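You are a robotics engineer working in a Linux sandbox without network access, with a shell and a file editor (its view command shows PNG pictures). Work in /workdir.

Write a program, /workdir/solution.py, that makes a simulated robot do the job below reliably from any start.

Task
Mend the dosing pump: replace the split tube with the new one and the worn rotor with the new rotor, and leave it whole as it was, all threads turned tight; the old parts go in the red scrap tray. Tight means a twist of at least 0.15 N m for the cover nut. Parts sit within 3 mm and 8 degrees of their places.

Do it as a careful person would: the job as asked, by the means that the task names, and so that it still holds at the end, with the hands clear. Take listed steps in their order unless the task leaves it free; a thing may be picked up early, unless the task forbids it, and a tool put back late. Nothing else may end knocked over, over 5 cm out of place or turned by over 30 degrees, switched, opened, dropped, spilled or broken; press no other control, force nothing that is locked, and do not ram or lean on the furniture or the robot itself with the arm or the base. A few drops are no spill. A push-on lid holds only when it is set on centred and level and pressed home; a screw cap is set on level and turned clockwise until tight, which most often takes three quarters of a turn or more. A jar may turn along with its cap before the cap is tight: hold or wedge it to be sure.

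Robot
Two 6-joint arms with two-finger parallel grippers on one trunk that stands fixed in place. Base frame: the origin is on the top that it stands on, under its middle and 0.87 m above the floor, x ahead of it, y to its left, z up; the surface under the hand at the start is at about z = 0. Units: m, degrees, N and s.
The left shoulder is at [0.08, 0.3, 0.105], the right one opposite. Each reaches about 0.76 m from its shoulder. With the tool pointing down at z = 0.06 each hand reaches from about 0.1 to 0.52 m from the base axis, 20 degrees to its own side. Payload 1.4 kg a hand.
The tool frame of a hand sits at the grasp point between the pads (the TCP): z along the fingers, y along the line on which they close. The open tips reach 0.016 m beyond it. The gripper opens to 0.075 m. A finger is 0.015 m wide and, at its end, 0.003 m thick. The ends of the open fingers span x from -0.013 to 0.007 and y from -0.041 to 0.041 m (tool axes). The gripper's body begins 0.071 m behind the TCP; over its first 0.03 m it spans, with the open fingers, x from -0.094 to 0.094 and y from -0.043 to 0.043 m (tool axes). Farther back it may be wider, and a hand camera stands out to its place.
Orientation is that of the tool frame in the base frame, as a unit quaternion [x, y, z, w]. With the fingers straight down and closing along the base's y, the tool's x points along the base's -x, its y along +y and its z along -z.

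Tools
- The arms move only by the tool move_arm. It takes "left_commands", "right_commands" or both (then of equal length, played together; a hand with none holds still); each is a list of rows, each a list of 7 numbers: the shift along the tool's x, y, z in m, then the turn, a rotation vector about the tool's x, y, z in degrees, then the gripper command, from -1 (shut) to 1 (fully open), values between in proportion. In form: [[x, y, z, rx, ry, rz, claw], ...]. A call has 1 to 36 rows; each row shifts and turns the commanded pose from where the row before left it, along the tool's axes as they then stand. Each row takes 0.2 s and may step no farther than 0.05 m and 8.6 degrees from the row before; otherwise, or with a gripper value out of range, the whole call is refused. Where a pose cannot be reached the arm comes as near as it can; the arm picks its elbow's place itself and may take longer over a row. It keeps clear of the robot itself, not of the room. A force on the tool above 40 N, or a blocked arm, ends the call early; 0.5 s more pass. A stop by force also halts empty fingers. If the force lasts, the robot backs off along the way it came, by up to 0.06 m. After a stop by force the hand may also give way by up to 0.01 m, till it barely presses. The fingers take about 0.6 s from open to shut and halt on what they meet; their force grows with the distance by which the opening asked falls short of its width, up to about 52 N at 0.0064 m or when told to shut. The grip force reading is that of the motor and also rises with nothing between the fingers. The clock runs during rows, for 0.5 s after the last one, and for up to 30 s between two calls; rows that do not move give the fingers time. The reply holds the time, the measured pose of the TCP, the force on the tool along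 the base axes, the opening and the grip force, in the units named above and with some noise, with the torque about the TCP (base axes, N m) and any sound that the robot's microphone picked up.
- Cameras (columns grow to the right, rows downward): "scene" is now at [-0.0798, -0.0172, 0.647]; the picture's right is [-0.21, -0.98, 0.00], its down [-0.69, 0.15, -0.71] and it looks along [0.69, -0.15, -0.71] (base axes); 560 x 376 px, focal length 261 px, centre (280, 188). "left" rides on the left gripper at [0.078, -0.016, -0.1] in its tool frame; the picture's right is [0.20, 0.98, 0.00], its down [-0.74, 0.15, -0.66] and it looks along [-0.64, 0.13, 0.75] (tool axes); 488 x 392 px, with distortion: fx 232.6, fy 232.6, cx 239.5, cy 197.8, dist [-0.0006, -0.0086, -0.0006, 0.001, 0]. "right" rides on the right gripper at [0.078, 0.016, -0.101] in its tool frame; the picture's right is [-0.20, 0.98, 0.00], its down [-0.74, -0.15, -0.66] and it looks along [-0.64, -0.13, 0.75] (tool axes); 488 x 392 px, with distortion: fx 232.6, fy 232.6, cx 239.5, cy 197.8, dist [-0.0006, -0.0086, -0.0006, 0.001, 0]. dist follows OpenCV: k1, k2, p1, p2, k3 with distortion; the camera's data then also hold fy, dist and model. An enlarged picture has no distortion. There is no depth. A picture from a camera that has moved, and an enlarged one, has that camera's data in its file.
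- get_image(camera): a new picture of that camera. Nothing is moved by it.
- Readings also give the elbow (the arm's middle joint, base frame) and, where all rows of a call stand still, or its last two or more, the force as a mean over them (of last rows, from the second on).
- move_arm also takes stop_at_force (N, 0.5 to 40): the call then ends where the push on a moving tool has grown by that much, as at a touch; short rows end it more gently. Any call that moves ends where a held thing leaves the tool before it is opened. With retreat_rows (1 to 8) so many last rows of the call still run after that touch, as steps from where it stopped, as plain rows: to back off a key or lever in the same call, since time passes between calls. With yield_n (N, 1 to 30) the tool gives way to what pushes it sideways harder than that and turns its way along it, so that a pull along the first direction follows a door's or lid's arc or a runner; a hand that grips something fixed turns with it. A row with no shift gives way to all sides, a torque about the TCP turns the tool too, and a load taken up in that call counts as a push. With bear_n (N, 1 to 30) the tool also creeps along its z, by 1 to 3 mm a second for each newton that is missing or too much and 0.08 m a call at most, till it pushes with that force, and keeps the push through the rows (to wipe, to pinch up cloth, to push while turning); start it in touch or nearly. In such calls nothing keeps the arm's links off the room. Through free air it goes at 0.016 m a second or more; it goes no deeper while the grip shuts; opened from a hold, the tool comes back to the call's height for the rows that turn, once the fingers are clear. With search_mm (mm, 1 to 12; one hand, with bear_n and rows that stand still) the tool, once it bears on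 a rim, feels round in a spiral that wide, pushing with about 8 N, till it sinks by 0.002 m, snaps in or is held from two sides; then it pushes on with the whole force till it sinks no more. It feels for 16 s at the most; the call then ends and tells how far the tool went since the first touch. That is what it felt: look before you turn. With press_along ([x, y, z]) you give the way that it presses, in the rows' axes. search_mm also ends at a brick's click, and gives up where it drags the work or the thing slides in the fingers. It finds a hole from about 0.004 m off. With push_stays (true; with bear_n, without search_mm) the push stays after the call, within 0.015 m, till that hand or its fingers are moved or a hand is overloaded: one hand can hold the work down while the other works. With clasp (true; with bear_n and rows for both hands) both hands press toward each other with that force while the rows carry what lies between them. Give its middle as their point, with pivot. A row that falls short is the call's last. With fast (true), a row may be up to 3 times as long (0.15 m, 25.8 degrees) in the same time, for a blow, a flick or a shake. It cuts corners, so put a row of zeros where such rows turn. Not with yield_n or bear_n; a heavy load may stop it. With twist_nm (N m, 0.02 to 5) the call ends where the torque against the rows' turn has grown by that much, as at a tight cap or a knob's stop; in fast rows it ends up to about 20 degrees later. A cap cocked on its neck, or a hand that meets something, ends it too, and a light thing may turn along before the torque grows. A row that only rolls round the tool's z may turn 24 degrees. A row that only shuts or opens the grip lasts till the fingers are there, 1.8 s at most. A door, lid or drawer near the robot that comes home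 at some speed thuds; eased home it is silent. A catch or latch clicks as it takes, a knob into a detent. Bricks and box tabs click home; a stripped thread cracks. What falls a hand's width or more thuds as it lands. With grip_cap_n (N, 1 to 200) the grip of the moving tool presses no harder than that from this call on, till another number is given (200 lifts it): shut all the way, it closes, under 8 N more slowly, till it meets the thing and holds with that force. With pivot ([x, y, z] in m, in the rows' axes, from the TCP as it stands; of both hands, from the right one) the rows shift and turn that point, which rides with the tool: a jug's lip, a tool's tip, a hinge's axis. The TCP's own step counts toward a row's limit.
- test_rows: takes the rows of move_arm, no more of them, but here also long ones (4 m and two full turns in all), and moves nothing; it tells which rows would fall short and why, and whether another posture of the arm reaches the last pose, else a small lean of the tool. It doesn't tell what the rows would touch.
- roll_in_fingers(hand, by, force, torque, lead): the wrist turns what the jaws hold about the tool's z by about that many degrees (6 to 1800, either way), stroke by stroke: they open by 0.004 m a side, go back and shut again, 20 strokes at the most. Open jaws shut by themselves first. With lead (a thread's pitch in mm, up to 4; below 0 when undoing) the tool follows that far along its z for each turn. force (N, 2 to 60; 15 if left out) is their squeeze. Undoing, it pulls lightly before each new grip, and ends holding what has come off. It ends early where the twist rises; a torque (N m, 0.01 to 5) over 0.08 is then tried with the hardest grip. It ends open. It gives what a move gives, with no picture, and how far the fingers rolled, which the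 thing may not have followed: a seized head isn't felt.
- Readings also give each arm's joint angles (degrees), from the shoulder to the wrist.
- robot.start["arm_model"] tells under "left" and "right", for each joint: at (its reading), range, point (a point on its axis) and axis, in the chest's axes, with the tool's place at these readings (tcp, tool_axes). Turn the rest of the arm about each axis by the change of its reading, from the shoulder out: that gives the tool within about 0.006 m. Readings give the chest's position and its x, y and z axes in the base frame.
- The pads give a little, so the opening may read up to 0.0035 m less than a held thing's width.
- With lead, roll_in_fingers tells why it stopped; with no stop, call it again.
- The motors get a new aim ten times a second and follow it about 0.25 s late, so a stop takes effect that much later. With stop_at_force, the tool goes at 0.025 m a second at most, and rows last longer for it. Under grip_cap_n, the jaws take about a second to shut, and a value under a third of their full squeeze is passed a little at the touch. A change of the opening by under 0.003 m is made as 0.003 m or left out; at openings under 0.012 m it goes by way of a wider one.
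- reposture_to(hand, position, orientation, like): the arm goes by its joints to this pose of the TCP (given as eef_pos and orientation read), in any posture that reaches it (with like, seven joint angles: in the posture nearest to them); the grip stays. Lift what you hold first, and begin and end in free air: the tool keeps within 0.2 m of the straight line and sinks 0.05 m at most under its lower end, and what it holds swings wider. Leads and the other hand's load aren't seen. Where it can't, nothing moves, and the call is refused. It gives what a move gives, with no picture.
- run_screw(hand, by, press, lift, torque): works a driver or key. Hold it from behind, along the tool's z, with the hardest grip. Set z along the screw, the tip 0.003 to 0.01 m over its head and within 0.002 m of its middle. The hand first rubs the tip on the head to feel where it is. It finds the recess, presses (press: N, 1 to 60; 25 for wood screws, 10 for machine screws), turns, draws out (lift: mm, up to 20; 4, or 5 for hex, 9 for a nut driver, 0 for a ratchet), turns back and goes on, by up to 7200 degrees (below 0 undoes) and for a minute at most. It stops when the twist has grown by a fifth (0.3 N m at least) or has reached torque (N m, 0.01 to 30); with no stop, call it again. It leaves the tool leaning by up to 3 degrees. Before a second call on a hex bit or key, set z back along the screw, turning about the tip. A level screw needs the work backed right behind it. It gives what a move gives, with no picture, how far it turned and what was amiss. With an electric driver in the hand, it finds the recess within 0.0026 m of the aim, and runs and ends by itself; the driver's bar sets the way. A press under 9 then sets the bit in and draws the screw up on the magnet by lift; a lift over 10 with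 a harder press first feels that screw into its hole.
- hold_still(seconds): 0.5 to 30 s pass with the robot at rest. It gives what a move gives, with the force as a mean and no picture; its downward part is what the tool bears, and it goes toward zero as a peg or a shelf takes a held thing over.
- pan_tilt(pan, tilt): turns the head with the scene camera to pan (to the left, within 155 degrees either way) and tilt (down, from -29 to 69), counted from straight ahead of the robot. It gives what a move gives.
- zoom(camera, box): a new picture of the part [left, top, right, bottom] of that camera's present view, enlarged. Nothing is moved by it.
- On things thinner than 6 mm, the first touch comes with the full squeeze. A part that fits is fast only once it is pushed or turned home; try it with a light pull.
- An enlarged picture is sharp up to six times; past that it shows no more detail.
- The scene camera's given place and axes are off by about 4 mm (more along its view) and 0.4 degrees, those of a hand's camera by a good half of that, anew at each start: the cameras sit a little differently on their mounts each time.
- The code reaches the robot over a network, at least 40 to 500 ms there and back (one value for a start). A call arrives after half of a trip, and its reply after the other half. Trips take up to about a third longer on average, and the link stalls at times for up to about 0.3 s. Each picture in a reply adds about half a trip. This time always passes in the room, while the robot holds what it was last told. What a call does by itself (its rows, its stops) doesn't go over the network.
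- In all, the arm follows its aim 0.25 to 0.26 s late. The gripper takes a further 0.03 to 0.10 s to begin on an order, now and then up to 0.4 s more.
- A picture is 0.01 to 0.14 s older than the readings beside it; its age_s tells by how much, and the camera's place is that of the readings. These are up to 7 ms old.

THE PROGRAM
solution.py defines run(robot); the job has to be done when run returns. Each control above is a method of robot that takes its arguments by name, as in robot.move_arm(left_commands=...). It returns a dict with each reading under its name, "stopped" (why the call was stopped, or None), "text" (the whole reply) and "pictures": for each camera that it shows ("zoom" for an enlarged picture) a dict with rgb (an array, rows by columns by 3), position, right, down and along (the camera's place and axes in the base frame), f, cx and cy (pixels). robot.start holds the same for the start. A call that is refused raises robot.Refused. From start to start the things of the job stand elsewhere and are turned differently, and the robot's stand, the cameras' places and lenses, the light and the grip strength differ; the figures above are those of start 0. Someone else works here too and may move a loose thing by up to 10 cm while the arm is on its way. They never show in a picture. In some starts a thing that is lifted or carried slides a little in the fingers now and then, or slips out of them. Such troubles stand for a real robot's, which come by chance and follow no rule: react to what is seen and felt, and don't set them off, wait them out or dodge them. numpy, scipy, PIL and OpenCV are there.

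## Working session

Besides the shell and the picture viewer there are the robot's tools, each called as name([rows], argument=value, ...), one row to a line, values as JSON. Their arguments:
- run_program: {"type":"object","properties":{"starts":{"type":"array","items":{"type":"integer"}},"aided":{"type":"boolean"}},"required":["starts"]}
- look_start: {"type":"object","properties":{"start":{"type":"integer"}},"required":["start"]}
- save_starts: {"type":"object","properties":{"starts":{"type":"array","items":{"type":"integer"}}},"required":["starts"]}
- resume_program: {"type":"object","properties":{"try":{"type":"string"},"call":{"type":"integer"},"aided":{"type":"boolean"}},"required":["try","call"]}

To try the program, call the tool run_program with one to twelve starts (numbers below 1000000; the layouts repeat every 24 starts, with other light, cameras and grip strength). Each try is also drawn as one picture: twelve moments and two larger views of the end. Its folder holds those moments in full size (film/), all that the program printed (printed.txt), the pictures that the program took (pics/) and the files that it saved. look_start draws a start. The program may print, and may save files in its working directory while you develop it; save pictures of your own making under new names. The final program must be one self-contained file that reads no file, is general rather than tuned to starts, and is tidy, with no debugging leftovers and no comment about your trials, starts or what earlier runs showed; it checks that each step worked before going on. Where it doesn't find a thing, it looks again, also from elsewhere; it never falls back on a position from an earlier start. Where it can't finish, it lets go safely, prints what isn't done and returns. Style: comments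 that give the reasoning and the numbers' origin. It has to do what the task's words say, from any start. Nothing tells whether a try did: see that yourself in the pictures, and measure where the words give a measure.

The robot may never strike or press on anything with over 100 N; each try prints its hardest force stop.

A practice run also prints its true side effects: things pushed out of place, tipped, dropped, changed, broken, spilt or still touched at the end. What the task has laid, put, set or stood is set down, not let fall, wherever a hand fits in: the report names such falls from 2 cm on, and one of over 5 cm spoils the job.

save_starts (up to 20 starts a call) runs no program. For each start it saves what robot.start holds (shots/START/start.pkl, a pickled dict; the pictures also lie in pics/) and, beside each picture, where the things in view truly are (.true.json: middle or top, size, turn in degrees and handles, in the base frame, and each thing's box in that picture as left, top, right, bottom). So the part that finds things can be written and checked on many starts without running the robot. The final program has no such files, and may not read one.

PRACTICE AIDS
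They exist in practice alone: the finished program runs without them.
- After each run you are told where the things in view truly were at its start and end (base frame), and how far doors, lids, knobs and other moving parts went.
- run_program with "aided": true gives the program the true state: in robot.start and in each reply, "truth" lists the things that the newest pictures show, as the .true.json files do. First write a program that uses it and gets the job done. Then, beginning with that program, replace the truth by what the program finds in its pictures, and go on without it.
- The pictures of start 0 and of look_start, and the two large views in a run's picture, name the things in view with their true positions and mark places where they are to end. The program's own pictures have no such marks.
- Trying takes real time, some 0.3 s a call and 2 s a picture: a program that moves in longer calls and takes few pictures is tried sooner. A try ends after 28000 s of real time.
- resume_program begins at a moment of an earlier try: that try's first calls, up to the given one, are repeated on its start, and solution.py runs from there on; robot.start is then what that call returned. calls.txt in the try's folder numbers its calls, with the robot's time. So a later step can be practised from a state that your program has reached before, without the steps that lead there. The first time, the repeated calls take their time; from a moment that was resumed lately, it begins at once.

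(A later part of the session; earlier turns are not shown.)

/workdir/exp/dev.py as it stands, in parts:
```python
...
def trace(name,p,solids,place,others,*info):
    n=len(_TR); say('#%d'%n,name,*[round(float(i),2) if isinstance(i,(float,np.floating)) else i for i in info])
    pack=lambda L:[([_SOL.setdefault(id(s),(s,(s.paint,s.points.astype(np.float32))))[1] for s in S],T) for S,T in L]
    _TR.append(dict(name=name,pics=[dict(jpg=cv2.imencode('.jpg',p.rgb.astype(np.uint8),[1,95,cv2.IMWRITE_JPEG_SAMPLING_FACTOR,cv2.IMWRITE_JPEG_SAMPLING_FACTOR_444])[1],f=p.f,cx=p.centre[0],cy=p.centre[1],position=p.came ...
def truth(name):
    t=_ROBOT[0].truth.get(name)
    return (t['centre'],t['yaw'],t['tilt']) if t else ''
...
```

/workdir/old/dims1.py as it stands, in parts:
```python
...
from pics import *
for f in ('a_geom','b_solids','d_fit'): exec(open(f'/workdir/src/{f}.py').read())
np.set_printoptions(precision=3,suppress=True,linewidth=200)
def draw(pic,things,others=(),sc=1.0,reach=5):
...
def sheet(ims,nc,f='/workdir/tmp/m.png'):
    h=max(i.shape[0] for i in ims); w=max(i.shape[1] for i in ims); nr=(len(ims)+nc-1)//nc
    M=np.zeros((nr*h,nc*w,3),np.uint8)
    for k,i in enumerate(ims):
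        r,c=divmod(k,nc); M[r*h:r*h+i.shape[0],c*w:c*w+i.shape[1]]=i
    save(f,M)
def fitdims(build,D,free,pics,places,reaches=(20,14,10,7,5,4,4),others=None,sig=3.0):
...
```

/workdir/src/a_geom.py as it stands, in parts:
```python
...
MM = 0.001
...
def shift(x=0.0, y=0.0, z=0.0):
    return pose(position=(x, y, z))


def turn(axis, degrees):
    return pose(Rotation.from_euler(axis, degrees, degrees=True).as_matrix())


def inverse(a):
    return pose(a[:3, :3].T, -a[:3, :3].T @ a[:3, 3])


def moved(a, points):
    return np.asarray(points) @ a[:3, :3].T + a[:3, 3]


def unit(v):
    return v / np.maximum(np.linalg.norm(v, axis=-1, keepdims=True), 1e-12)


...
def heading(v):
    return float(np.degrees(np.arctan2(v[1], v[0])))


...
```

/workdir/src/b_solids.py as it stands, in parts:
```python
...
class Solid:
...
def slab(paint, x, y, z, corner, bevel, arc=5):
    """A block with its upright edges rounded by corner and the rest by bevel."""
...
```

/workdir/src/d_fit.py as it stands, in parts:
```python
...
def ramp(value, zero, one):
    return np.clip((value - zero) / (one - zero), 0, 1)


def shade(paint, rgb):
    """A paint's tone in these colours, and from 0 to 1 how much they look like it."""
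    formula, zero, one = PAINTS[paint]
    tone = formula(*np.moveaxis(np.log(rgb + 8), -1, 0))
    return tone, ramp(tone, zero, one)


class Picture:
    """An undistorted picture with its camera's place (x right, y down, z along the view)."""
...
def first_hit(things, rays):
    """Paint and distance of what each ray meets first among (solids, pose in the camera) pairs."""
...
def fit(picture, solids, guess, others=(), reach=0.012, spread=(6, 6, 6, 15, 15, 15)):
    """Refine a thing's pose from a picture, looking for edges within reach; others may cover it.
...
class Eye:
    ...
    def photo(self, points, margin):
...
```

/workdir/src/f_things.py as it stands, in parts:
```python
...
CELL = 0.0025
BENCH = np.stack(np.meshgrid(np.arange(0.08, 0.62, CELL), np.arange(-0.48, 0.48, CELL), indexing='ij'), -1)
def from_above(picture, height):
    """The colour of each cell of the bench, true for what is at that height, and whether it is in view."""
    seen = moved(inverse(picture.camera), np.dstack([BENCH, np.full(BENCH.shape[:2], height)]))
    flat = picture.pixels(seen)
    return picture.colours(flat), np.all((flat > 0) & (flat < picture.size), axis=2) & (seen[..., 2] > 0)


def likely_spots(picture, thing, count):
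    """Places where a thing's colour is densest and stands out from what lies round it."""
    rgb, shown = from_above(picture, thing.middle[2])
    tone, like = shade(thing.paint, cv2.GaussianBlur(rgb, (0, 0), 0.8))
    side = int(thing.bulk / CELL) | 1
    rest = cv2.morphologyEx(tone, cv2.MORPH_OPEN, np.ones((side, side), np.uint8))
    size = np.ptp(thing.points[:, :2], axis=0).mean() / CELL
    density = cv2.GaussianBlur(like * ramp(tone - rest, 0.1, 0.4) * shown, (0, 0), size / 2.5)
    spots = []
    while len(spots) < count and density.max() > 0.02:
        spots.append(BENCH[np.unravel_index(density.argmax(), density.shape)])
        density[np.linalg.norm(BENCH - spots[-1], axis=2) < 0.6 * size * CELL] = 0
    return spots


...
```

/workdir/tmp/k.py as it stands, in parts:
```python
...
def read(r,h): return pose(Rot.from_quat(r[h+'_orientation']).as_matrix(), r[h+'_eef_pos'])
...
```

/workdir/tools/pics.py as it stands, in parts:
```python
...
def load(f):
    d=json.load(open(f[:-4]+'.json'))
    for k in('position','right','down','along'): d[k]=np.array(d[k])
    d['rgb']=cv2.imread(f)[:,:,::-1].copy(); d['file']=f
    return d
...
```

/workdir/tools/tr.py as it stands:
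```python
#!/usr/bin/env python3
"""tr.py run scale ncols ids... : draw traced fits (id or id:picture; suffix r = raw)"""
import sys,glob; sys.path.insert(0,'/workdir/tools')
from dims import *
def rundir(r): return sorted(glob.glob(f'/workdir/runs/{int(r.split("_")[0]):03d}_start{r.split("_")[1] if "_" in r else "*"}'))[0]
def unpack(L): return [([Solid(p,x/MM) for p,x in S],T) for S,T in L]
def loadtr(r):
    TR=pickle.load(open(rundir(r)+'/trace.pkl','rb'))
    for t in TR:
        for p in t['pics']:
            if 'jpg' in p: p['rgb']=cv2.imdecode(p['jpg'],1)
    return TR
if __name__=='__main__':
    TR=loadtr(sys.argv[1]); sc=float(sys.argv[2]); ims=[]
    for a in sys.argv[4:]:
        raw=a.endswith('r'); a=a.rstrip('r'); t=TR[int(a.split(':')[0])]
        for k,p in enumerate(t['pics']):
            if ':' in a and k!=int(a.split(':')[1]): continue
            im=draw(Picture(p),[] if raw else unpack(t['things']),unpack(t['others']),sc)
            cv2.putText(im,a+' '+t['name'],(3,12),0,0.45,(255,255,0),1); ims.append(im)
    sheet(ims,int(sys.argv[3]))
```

```bash
cd /workdir && for s in 1 2 4 5 7 10; do echo == $s; grep -v "call" runs/011_start$s/out.txt | cut -d' ' -f2- | cut -c1-110; done; grep call runs/011_start1/out.txt | cut -c1-200 | head -5;  cd tools; python3 tr.py 11_5 0.8 4 0 1 2 3
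```

```text
== 1
dict_keys([])
#0 search dosing pump 0.34 [ 0.34 -0.01  0.05] 75 ([0.364, -0.018, 0.051], -105.0, 0)
#1 search dosing pump 0.24 [ 0.38 -0.04  0.05] 139 ([0.364, -0.018, 0.051], -105.0, 0)
#2 search dosing pump 0.21 [0.31 0.07 0.05] 54 ([0.364, -0.018, 0.051], -105.0, 0)
#3 search dosing pump 0.29 [ 0.38 -0.01  0.05] 165 ([0.364, -0.018, 0.051], -105.0, 0)
#4 search dosing pump 0.21 [ 0.3  -0.11  0.05] -132 ([0.364, -0.018, 0.051], -105.0, 0)
#5 search scrap tray 0.58 [ 0.41 -0.25  0.02] 92 ([0.399, -0.257, 0.016], -88.0, 0)
#6 search scrap tray 0.2 [ 0.49 -0.25  0.02] 93 ([0.399, -0.257, 0.016], -88.0, 0)
#7 search scrap tray 0.18 [ 0.3  -0.26  0.02] 94 ([0.399, -0.257, 0.016], -88.0, 0)
#8 search scrap tray 0.07 [ 0.31 -0.3   0.02] 129 ([0.399, -0.257, 0.016], -88.0, 0)
#9 search scrap tray 0.05 [ 0.52 -0.2   0.02] 134 ([0.399, -0.257, 0.016], -88.0, 0)
#10 search new tube 0.25 [0.35 0.   0.02] 160 ([0.391, 0.214, 0.021], 144.0, 0)
#11 search new tube 0.13 [0.26 0.22 0.02] 123 ([0.391, 0.214, 0.021], 144.0, 0)
#12 search new tube 0.19 [ 0.42 -0.06  0.02] -103 ([0.391, 0.214, 0.021], 144.0, 0)
#13 search new tube 0.98 [0.4  0.22 0.02] 144 ([0.391, 0.214, 0.021], 144.0, 0)
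#14 search new rotor 0.9 [0.28 0.26 0.01] 126 ([0.268, 0.255, 0.016], -53.0, 0)
real 75 cpu 24
== 2
dict_keys([])
#0 search dosing pump 0.33 [ 0.29 -0.08  0.05] -56 ([0.311, -0.075, 0.051], -60.0, 0)
#1 search dosing pump 0.2 [0.34 0.02 0.05] -115 ([0.311, -0.075, 0.051], -60.0, 0)
#2 search dosing pump 0.24 [ 0.21 -0.14  0.05] 125 ([0.311, -0.075, 0.051], -60.0, 0)
#3 search dosing pump 0.21 [ 0.2  -0.11  0.05] 120 ([0.311, -0.075, 0.051], -60.0, 0)
#4 search dosing pump 0.23 [ 0.36 -0.16  0.05] -59 ([0.311, -0.075, 0.051], -60.0, 0)
#5 search scrap tray 0.83 [ 0.47 -0.31  0.02] 96 ([0.468, -0.304, 0.016], -83.0, 0)
#6 search new tube 0.26 [ 0.29 -0.1   0.02] -150 ([0.297, 0.185, 0.021], 11.0, 0)
#7 search new tube 0.19 [ 0.24 -0.09  0.02] 0 ([0.297, 0.185, 0.021], 11.0, 0)
#8 search new tube 0.99 [0.3  0.18 0.02] 11 ([0.297, 0.185, 0.021], 11.0, 0)
#9 search new rotor 0.87 [0.39 0.16 0.01] 39 ([0.393, 0.165, 0.016], 39.0, 0)
real 70 cpu 21
== 4
dict_keys([])
#0 search dosing pump 0.28 [ 0.24 -0.02  0.05] 61 ([0.275, -0.027, 0.051], -119.0, 0)
#1 search dosing pump 0.22 [ 0.3  -0.13  0.05] -77 ([0.275, -0.027, 0.051], -119.0, 0)
#2 search dosing pump 0.25 [0.17 0.02 0.05] 61 ([0.275, -0.027, 0.051], -119.0, 0)
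#3 search dosing pump 0.17 [ 0.14 -0.02  0.05] 130 ([0.275, -0.027, 0.051], -119.0, 0)
#4 search dosing pump 0.32 [ 0.29 -0.03  0.05] 151 ([0.275, -0.027, 0.051], -119.0, 0)
#5 search scrap tray 0.71 [ 0.38 -0.27  0.02] 101 ([0.389, -0.263, 0.016], -79.0, 0)
#6 search new tube 0.2 [ 0.24 -0.02  0.02] -170 ([0.376, 0.24, 0.021], 33.0, 0)
#7 search new tube 0.19 [0.23 0.05 0.02] 180 ([0.376, 0.24, 0.021], 33.0, 0)
#8 search new tube 0.21 [ 0.3  -0.07  0.02] -29 ([0.376, 0.24, 0.021], 33.0, 0)
#9 search new tube 0.17 [ 0.21 -0.49  0.02] 180 ([0.376, 0.24, 0.021], 33.0, 0)
#10 search new tube 0.18 [ 0.13 -0.4   0.02] -130 ([0.376, 0.24, 0.021], 33.0, 0)
#11 search new rotor 0.85 [0.28 0.33 0.01] 8 ([0.282, 0.341, 0.016], 8.0, 0)
real 71 cpu 23
== 5
dict_keys([])
#0 search dosing pump 0.4 [0.19 0.   0.05] -112 ([0.222, -0.012, 0.051], -112.0, 0)
#1 search dosing pump 0.23 [ 0.08 -0.01  0.05] 168 ([0.222, -0.012, 0.051], -112.0, 0)
#2 search dosing pump 0.27 [ 0.23 -0.03  0.05] 141 ([0.222, -0.012, 0.051], -112.0, 0)
#3 search dosing pump 0.26 [0.13 0.08 0.05] 68 ([0.222, -0.012, 0.051], -112.0, 0)
#4 search dosing pump 0.31 [0.24 0.06 0.05] -108 ([0.222, -0.012, 0.051], -112.0, 0)
#5 search scrap tray 0.52 [ 0.48 -0.15  0.02] 112 ([0.486, -0.152, 0.016], -67.0, 0)
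#6 search scrap tray 0.2 [ 0.66 -0.07  0.02] 23 ([0.486, -0.152, 0.016], -67.0, 0)
#7 search scrap tray 0.16 [ 0.41 -0.18  0.02] 116 ([0.486, -0.152, 0.016], -67.0, 0)
#8 search scrap tray 0.12 [ 0.64 -0.25  0.02] 113 ([0.486, -0.152, 0.016], -67.0, 0)
#9 search scrap tray 0.14 [ 0.48 -0.06  0.02] 23 ([0.486, -0.152, 0.016], -67.0, 0)
#10 search new tube 0.24 [ 0.18 -0.01  0.02] -22 ([0.429, 0.31, 0.021], -176.0, 0)
#11 search new tube 0.24 [0.43 0.35 0.02] -180 ([0.429, 0.31, 0.021], -176.0, 0)
#12 search new tube 0.12 [0.36 0.42 0.02] 0 ([0.429, 0.31, 0.021], -176.0, 0)
#13 search new tube 0.26 [0.2  0.03 0.02] -22 ([0.429, 0.31, 0.021], -176.0, 0)
#14 search new tube 0.15 [0.29 0.42 0.02] 90 ([0.429, 0.31, 0.021], -176.0, 0)
#15 search new rotor 0.85 [0.27 0.21 0.01] 126 ([0.27, 0.202, 0.016], -55.0, 0)
real 84 cpu 25
== 7
dict_keys([])
#0 search dosing pump 0.31 [ 0.65 -0.17  0.05] 100 ([0.224, -0.065, 0.051], -55.0, 0)
#1 search dosing pump 0.34 [ 0.21 -0.08  0.05] -51 ([0.224, -0.065, 0.051], -55.0, 0)
#2 search dosing pump 0.3 [ 0.65 -0.23  0.05] 29 ([0.224, -0.065, 0.051], -55.0, 0)
#3 search dosing pump 0.2 [ 0.1  -0.09  0.05] 119 ([0.224, -0.065, 0.051], -55.0, 0)
#4 search dosing pump 0.28 [ 0.56 -0.28  0.05] 90 ([0.224, -0.065, 0.051], -55.0, 0)
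#5 search scrap tray 0.7 [ 0.41 -0.29  0.02] 86 ([0.415, -0.283, 0.016], -94.0, 0)
#6 search scrap tray 0.29 [ 0.49 -0.29  0.02] 86 ([0.415, -0.283, 0.016], -94.0, 0)
#7 search scrap tray 0.24 [ 0.31 -0.28  0.02] 86 ([0.415, -0.283, 0.016], -94.0, 0)
#8 search scrap tray 0.11 [ 0.39 -0.38  0.02] 177 ([0.415, -0.283, 0.016], -94.0, 0)
#9 search scrap tray 0.14 [ 0.44 -0.21  0.02] 176 ([0.415, -0.283, 0.016], -94.0, 0)
#10 search new tube 0.23 [ 0.19 -0.1   0.02] 33 ([0.399, 0.257, 0.021], 65.0, 0)
#11 search new tube 0.24 [ 0.59 -0.28  0.02] 171 ([0.399, 0.257, 0.021], 65.0, 0)
#12 search new tube 0.15 [0.42 0.3  0.02] 178 ([0.399, 0.257, 0.021], 65.0, 0)
#13 search new tube 0.2 [ 0.59 -0.22  0.02] 2 ([0.399, 0.257, 0.021], 65.0, 0)
#14 search new tube 0.97 [0.4  0.25 0.02] 64 ([0.399, 0.257, 0.021], 65.0, 0)
#15 search new rotor 0.89 [0.29 0.16 0.01] 44 ([0.286, 0.168, 0.016], -136.0, 0)
real 81 cpu 25
== 10
dict_keys([])
#0 search dosing pump 0.3 [ 0.35 -0.04  0.05] 111 ([0.391, -0.026, 0.051], -70.0, 0)
#1 search dosing pump 0.22 [0.42 0.04 0.05] -113 ([0.391, -0.026, 0.051], -70.0, 0)
#2 search dosing pump 0.25 [ 0.36 -0.11  0.05] -81 ([0.391, -0.026, 0.051], -70.0, 0)
#3 search dosing pump 0.82 [ 0.39 -0.03  0.05] -69 ([0.391, -0.026, 0.051], -70.0, 0)
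#4 search scrap tray 0.72 [ 0.35 -0.26  0.02] 101 ([0.345, -0.255, 0.016], -79.0, 0)
#5 search new tube 0.27 [ 0.38 -0.02  0.02] 111 ([0.349, 0.217, 0.021], 57.0, 0)
#6 search new tube 0.19 [ 0.65 -0.08  0.02] 36 ([0.349, 0.217, 0.021], 57.0, 0)
#7 search new tube 0.25 [ 0.64 -0.02  0.02] 169 ([0.349, 0.217, 0.021], 57.0, 0)
#8 search new tube 0.13 [0.19 0.24 0.02] 5 ([0.349, 0.217, 0.021], 57.0, 0)
#9 search new tube 0.98 [0.35 0.21 0.02] 58 ([0.349, 0.217, 0.021], 57.0, 0)
#10 search new rotor 0.88 [0.48 0.2  0.01] 110 ([0.477, 0.201, 0.016], 110.0, 0)
real 65 cpu 20
```

View /workdir/tmp/m.png

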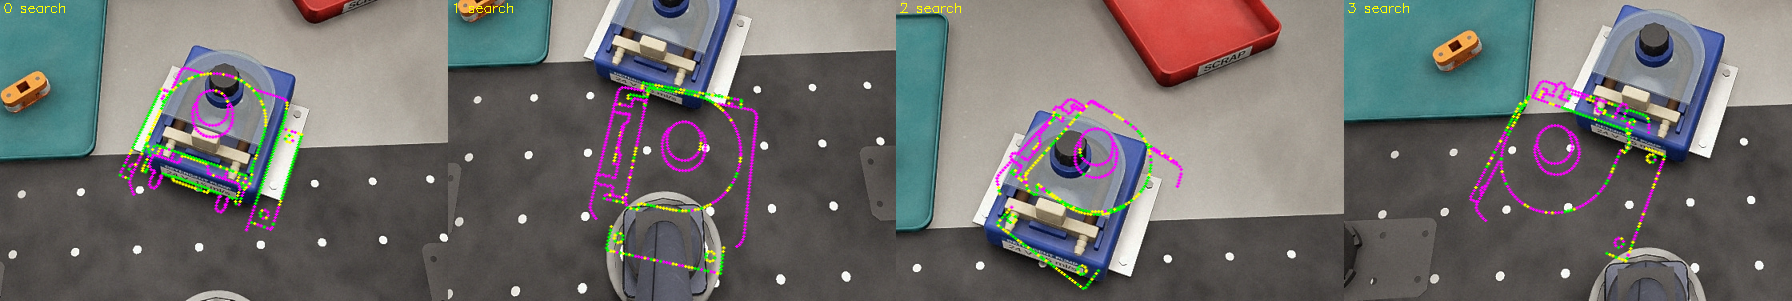

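```bash
cd /workdir && python3 - <<'E'
s=open('src/f_things.py').read()
s=s[:s.index("def likely_spots")]+'''def likely_places(picture, thing, solids):
    """For the few spots where a patch of its colour has the thing's shape: the poses that would explain it."""
    height = thing.middle[2]
    rgb, shown = from_above(picture, height)
    tone, like = shade(thing.paint, cv2.GaussianBlur(rgb, (0, 0), 0.6))
    side = int(thing.bulk / CELL) | 1
    patch = like * shown * ramp(tone - cv2.morphologyEx(tone, cv2.MORPH_OPEN, np.ones((side, side), np.uint8)), 0.1, 0.3)
    half = int(np.linalg.norm(thing.points - thing.middle, axis=1).max() / CELL) + 6
    middle = np.array([*BENCH.mean((0, 1)), height])
    cells = middle + CELL * np.array(list(product(range(-half, half + 1), range(-half, half + 1), [0])))
    rays = unit(moved(inverse(picture.camera), cells))
    poses = [turn('z', yaw) @ shift(*-thing.middle[:2], 0.002) for yaw in range(0, thing.period, 10)]
    overlap = []
    for place in poses:
        paints = first_hit([(solids, inverse(picture.camera) @ shift(*middle[:2]) @ place)], rays)[0]
        paints = paints.reshape(2 * half + 1, -1)
        shape = np.float32(paints == thing.paint)
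        near = cv2.dilate(np.float32(paints != ''), np.ones((9, 9)))
        both, found = (cv2.filter2D(np.float32(patch), -1, mask, borderType=cv2.BORDER_CONSTANT) for mask in (shape, near))
        overlap.append(both / (shape.sum() + found - both + 1))
    overlap = np.array(overlap)
    for _ in range(4):
        spot = BENCH[np.unravel_index(overlap.argmax(), overlap.shape)[1:]]
        close = np.linalg.norm(BENCH - spot, axis=2) < 0.6 * half * CELL
        scores, spots = overlap[:, close].max(1), BENCH[close][overlap[:, close].argmax(1)]
        if scores.max() < 0.1:
            return
        yield [shift(*spots[k]) @ poses[k] for k in np.argsort(-scores) if scores[k] > 0.75 * scores.max()]
        overlap[:, close] = 0


def search(eye, thing, solids):
    """Look over the whole bench for a thing, then closely at each likely spot: its pose and share."""
    overview = eye.photo(np.c_[BENCH[::40, ::40].reshape(-1, 2), np.zeros(60)], 0.03)
    best = (None, 0.0)
    for guesses in likely_places(overview, thing, solids):
        close = eye.photo(moved(guesses[0], thing.points), 0.03)
        for guess in guesses:
            best = max(best, fit(close, solids, guess, reach=0.015, spread=(0.2, 0.2, 10, 15, 15, 1)), key=lambda one: one[1])
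            if best[1] > 0.75:
                break
        trace('search', close, solids, guesses[0] if best[0] is None else best[0], [], thing.name, len(guesses), best[1], '' if best[0] is None else (moved(best[0], thing.middle).round(3).tolist(), round(heading(best[0][:3, 0]))), truth(thing.name))
        if best[1] > 0.6:
            break
    return best
'''
open('src/f_things.py','w').write(s)
s=open('old/dims1.py').read().replace('/workdir/src/','/workdir/old/src1/')
open('old/dims1.py','w').write(s)
E
cat > tools/d6.py <<'E'
import sys; sys.path.insert(0,'/workdir/old')
from dims1 import *
pics=[];pl=[]
for s,k in((1,5),(2,5),(4,5),(5,5),(7,5),(10,4)):
    t=pickle.load(open(f'/workdir/runs/011_start{s}/trace.pkl','rb'))[k]; p=t['pics'][0]; p['rgb']=cv2.imdecode(p['jpg'],1); pics.append(Picture(p)); pl.append(t['things'][0][1])
D=dict(x=80,y=110,c=14,z0=28,bx=76,by=106,bc=10)
def tray(d):
    a=slab('red',(-d['x'],d['x']),(-d['y'],d['y']),(d['z0'],32),d['c'],1.5); b=slab('red',(-d['bx'],d['bx']),(-d['by'],d['by']),(0,4),d['bc'],1.5)
    return [Solid('red',np.vstack([a.points,b.points])/MM)]
D,pl=fitdims(tray,D,['y','c','bx','by','bc'],pics,pl,reaches=(10,10,7,5,4,4))
sheet([draw(pics[k],[(tray(D),pl[k])],sc=1) for k in(0,3,5)],3)
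E
python3 tools/d6.py
```

```text
share [0.86 0.87 0.86 0.86 0.86 0.87]
y=108.32(0.37) c=13.35(0.64) bx=77.03(0.39) by=106.28(0.57) bc=5.87(0.77)
```

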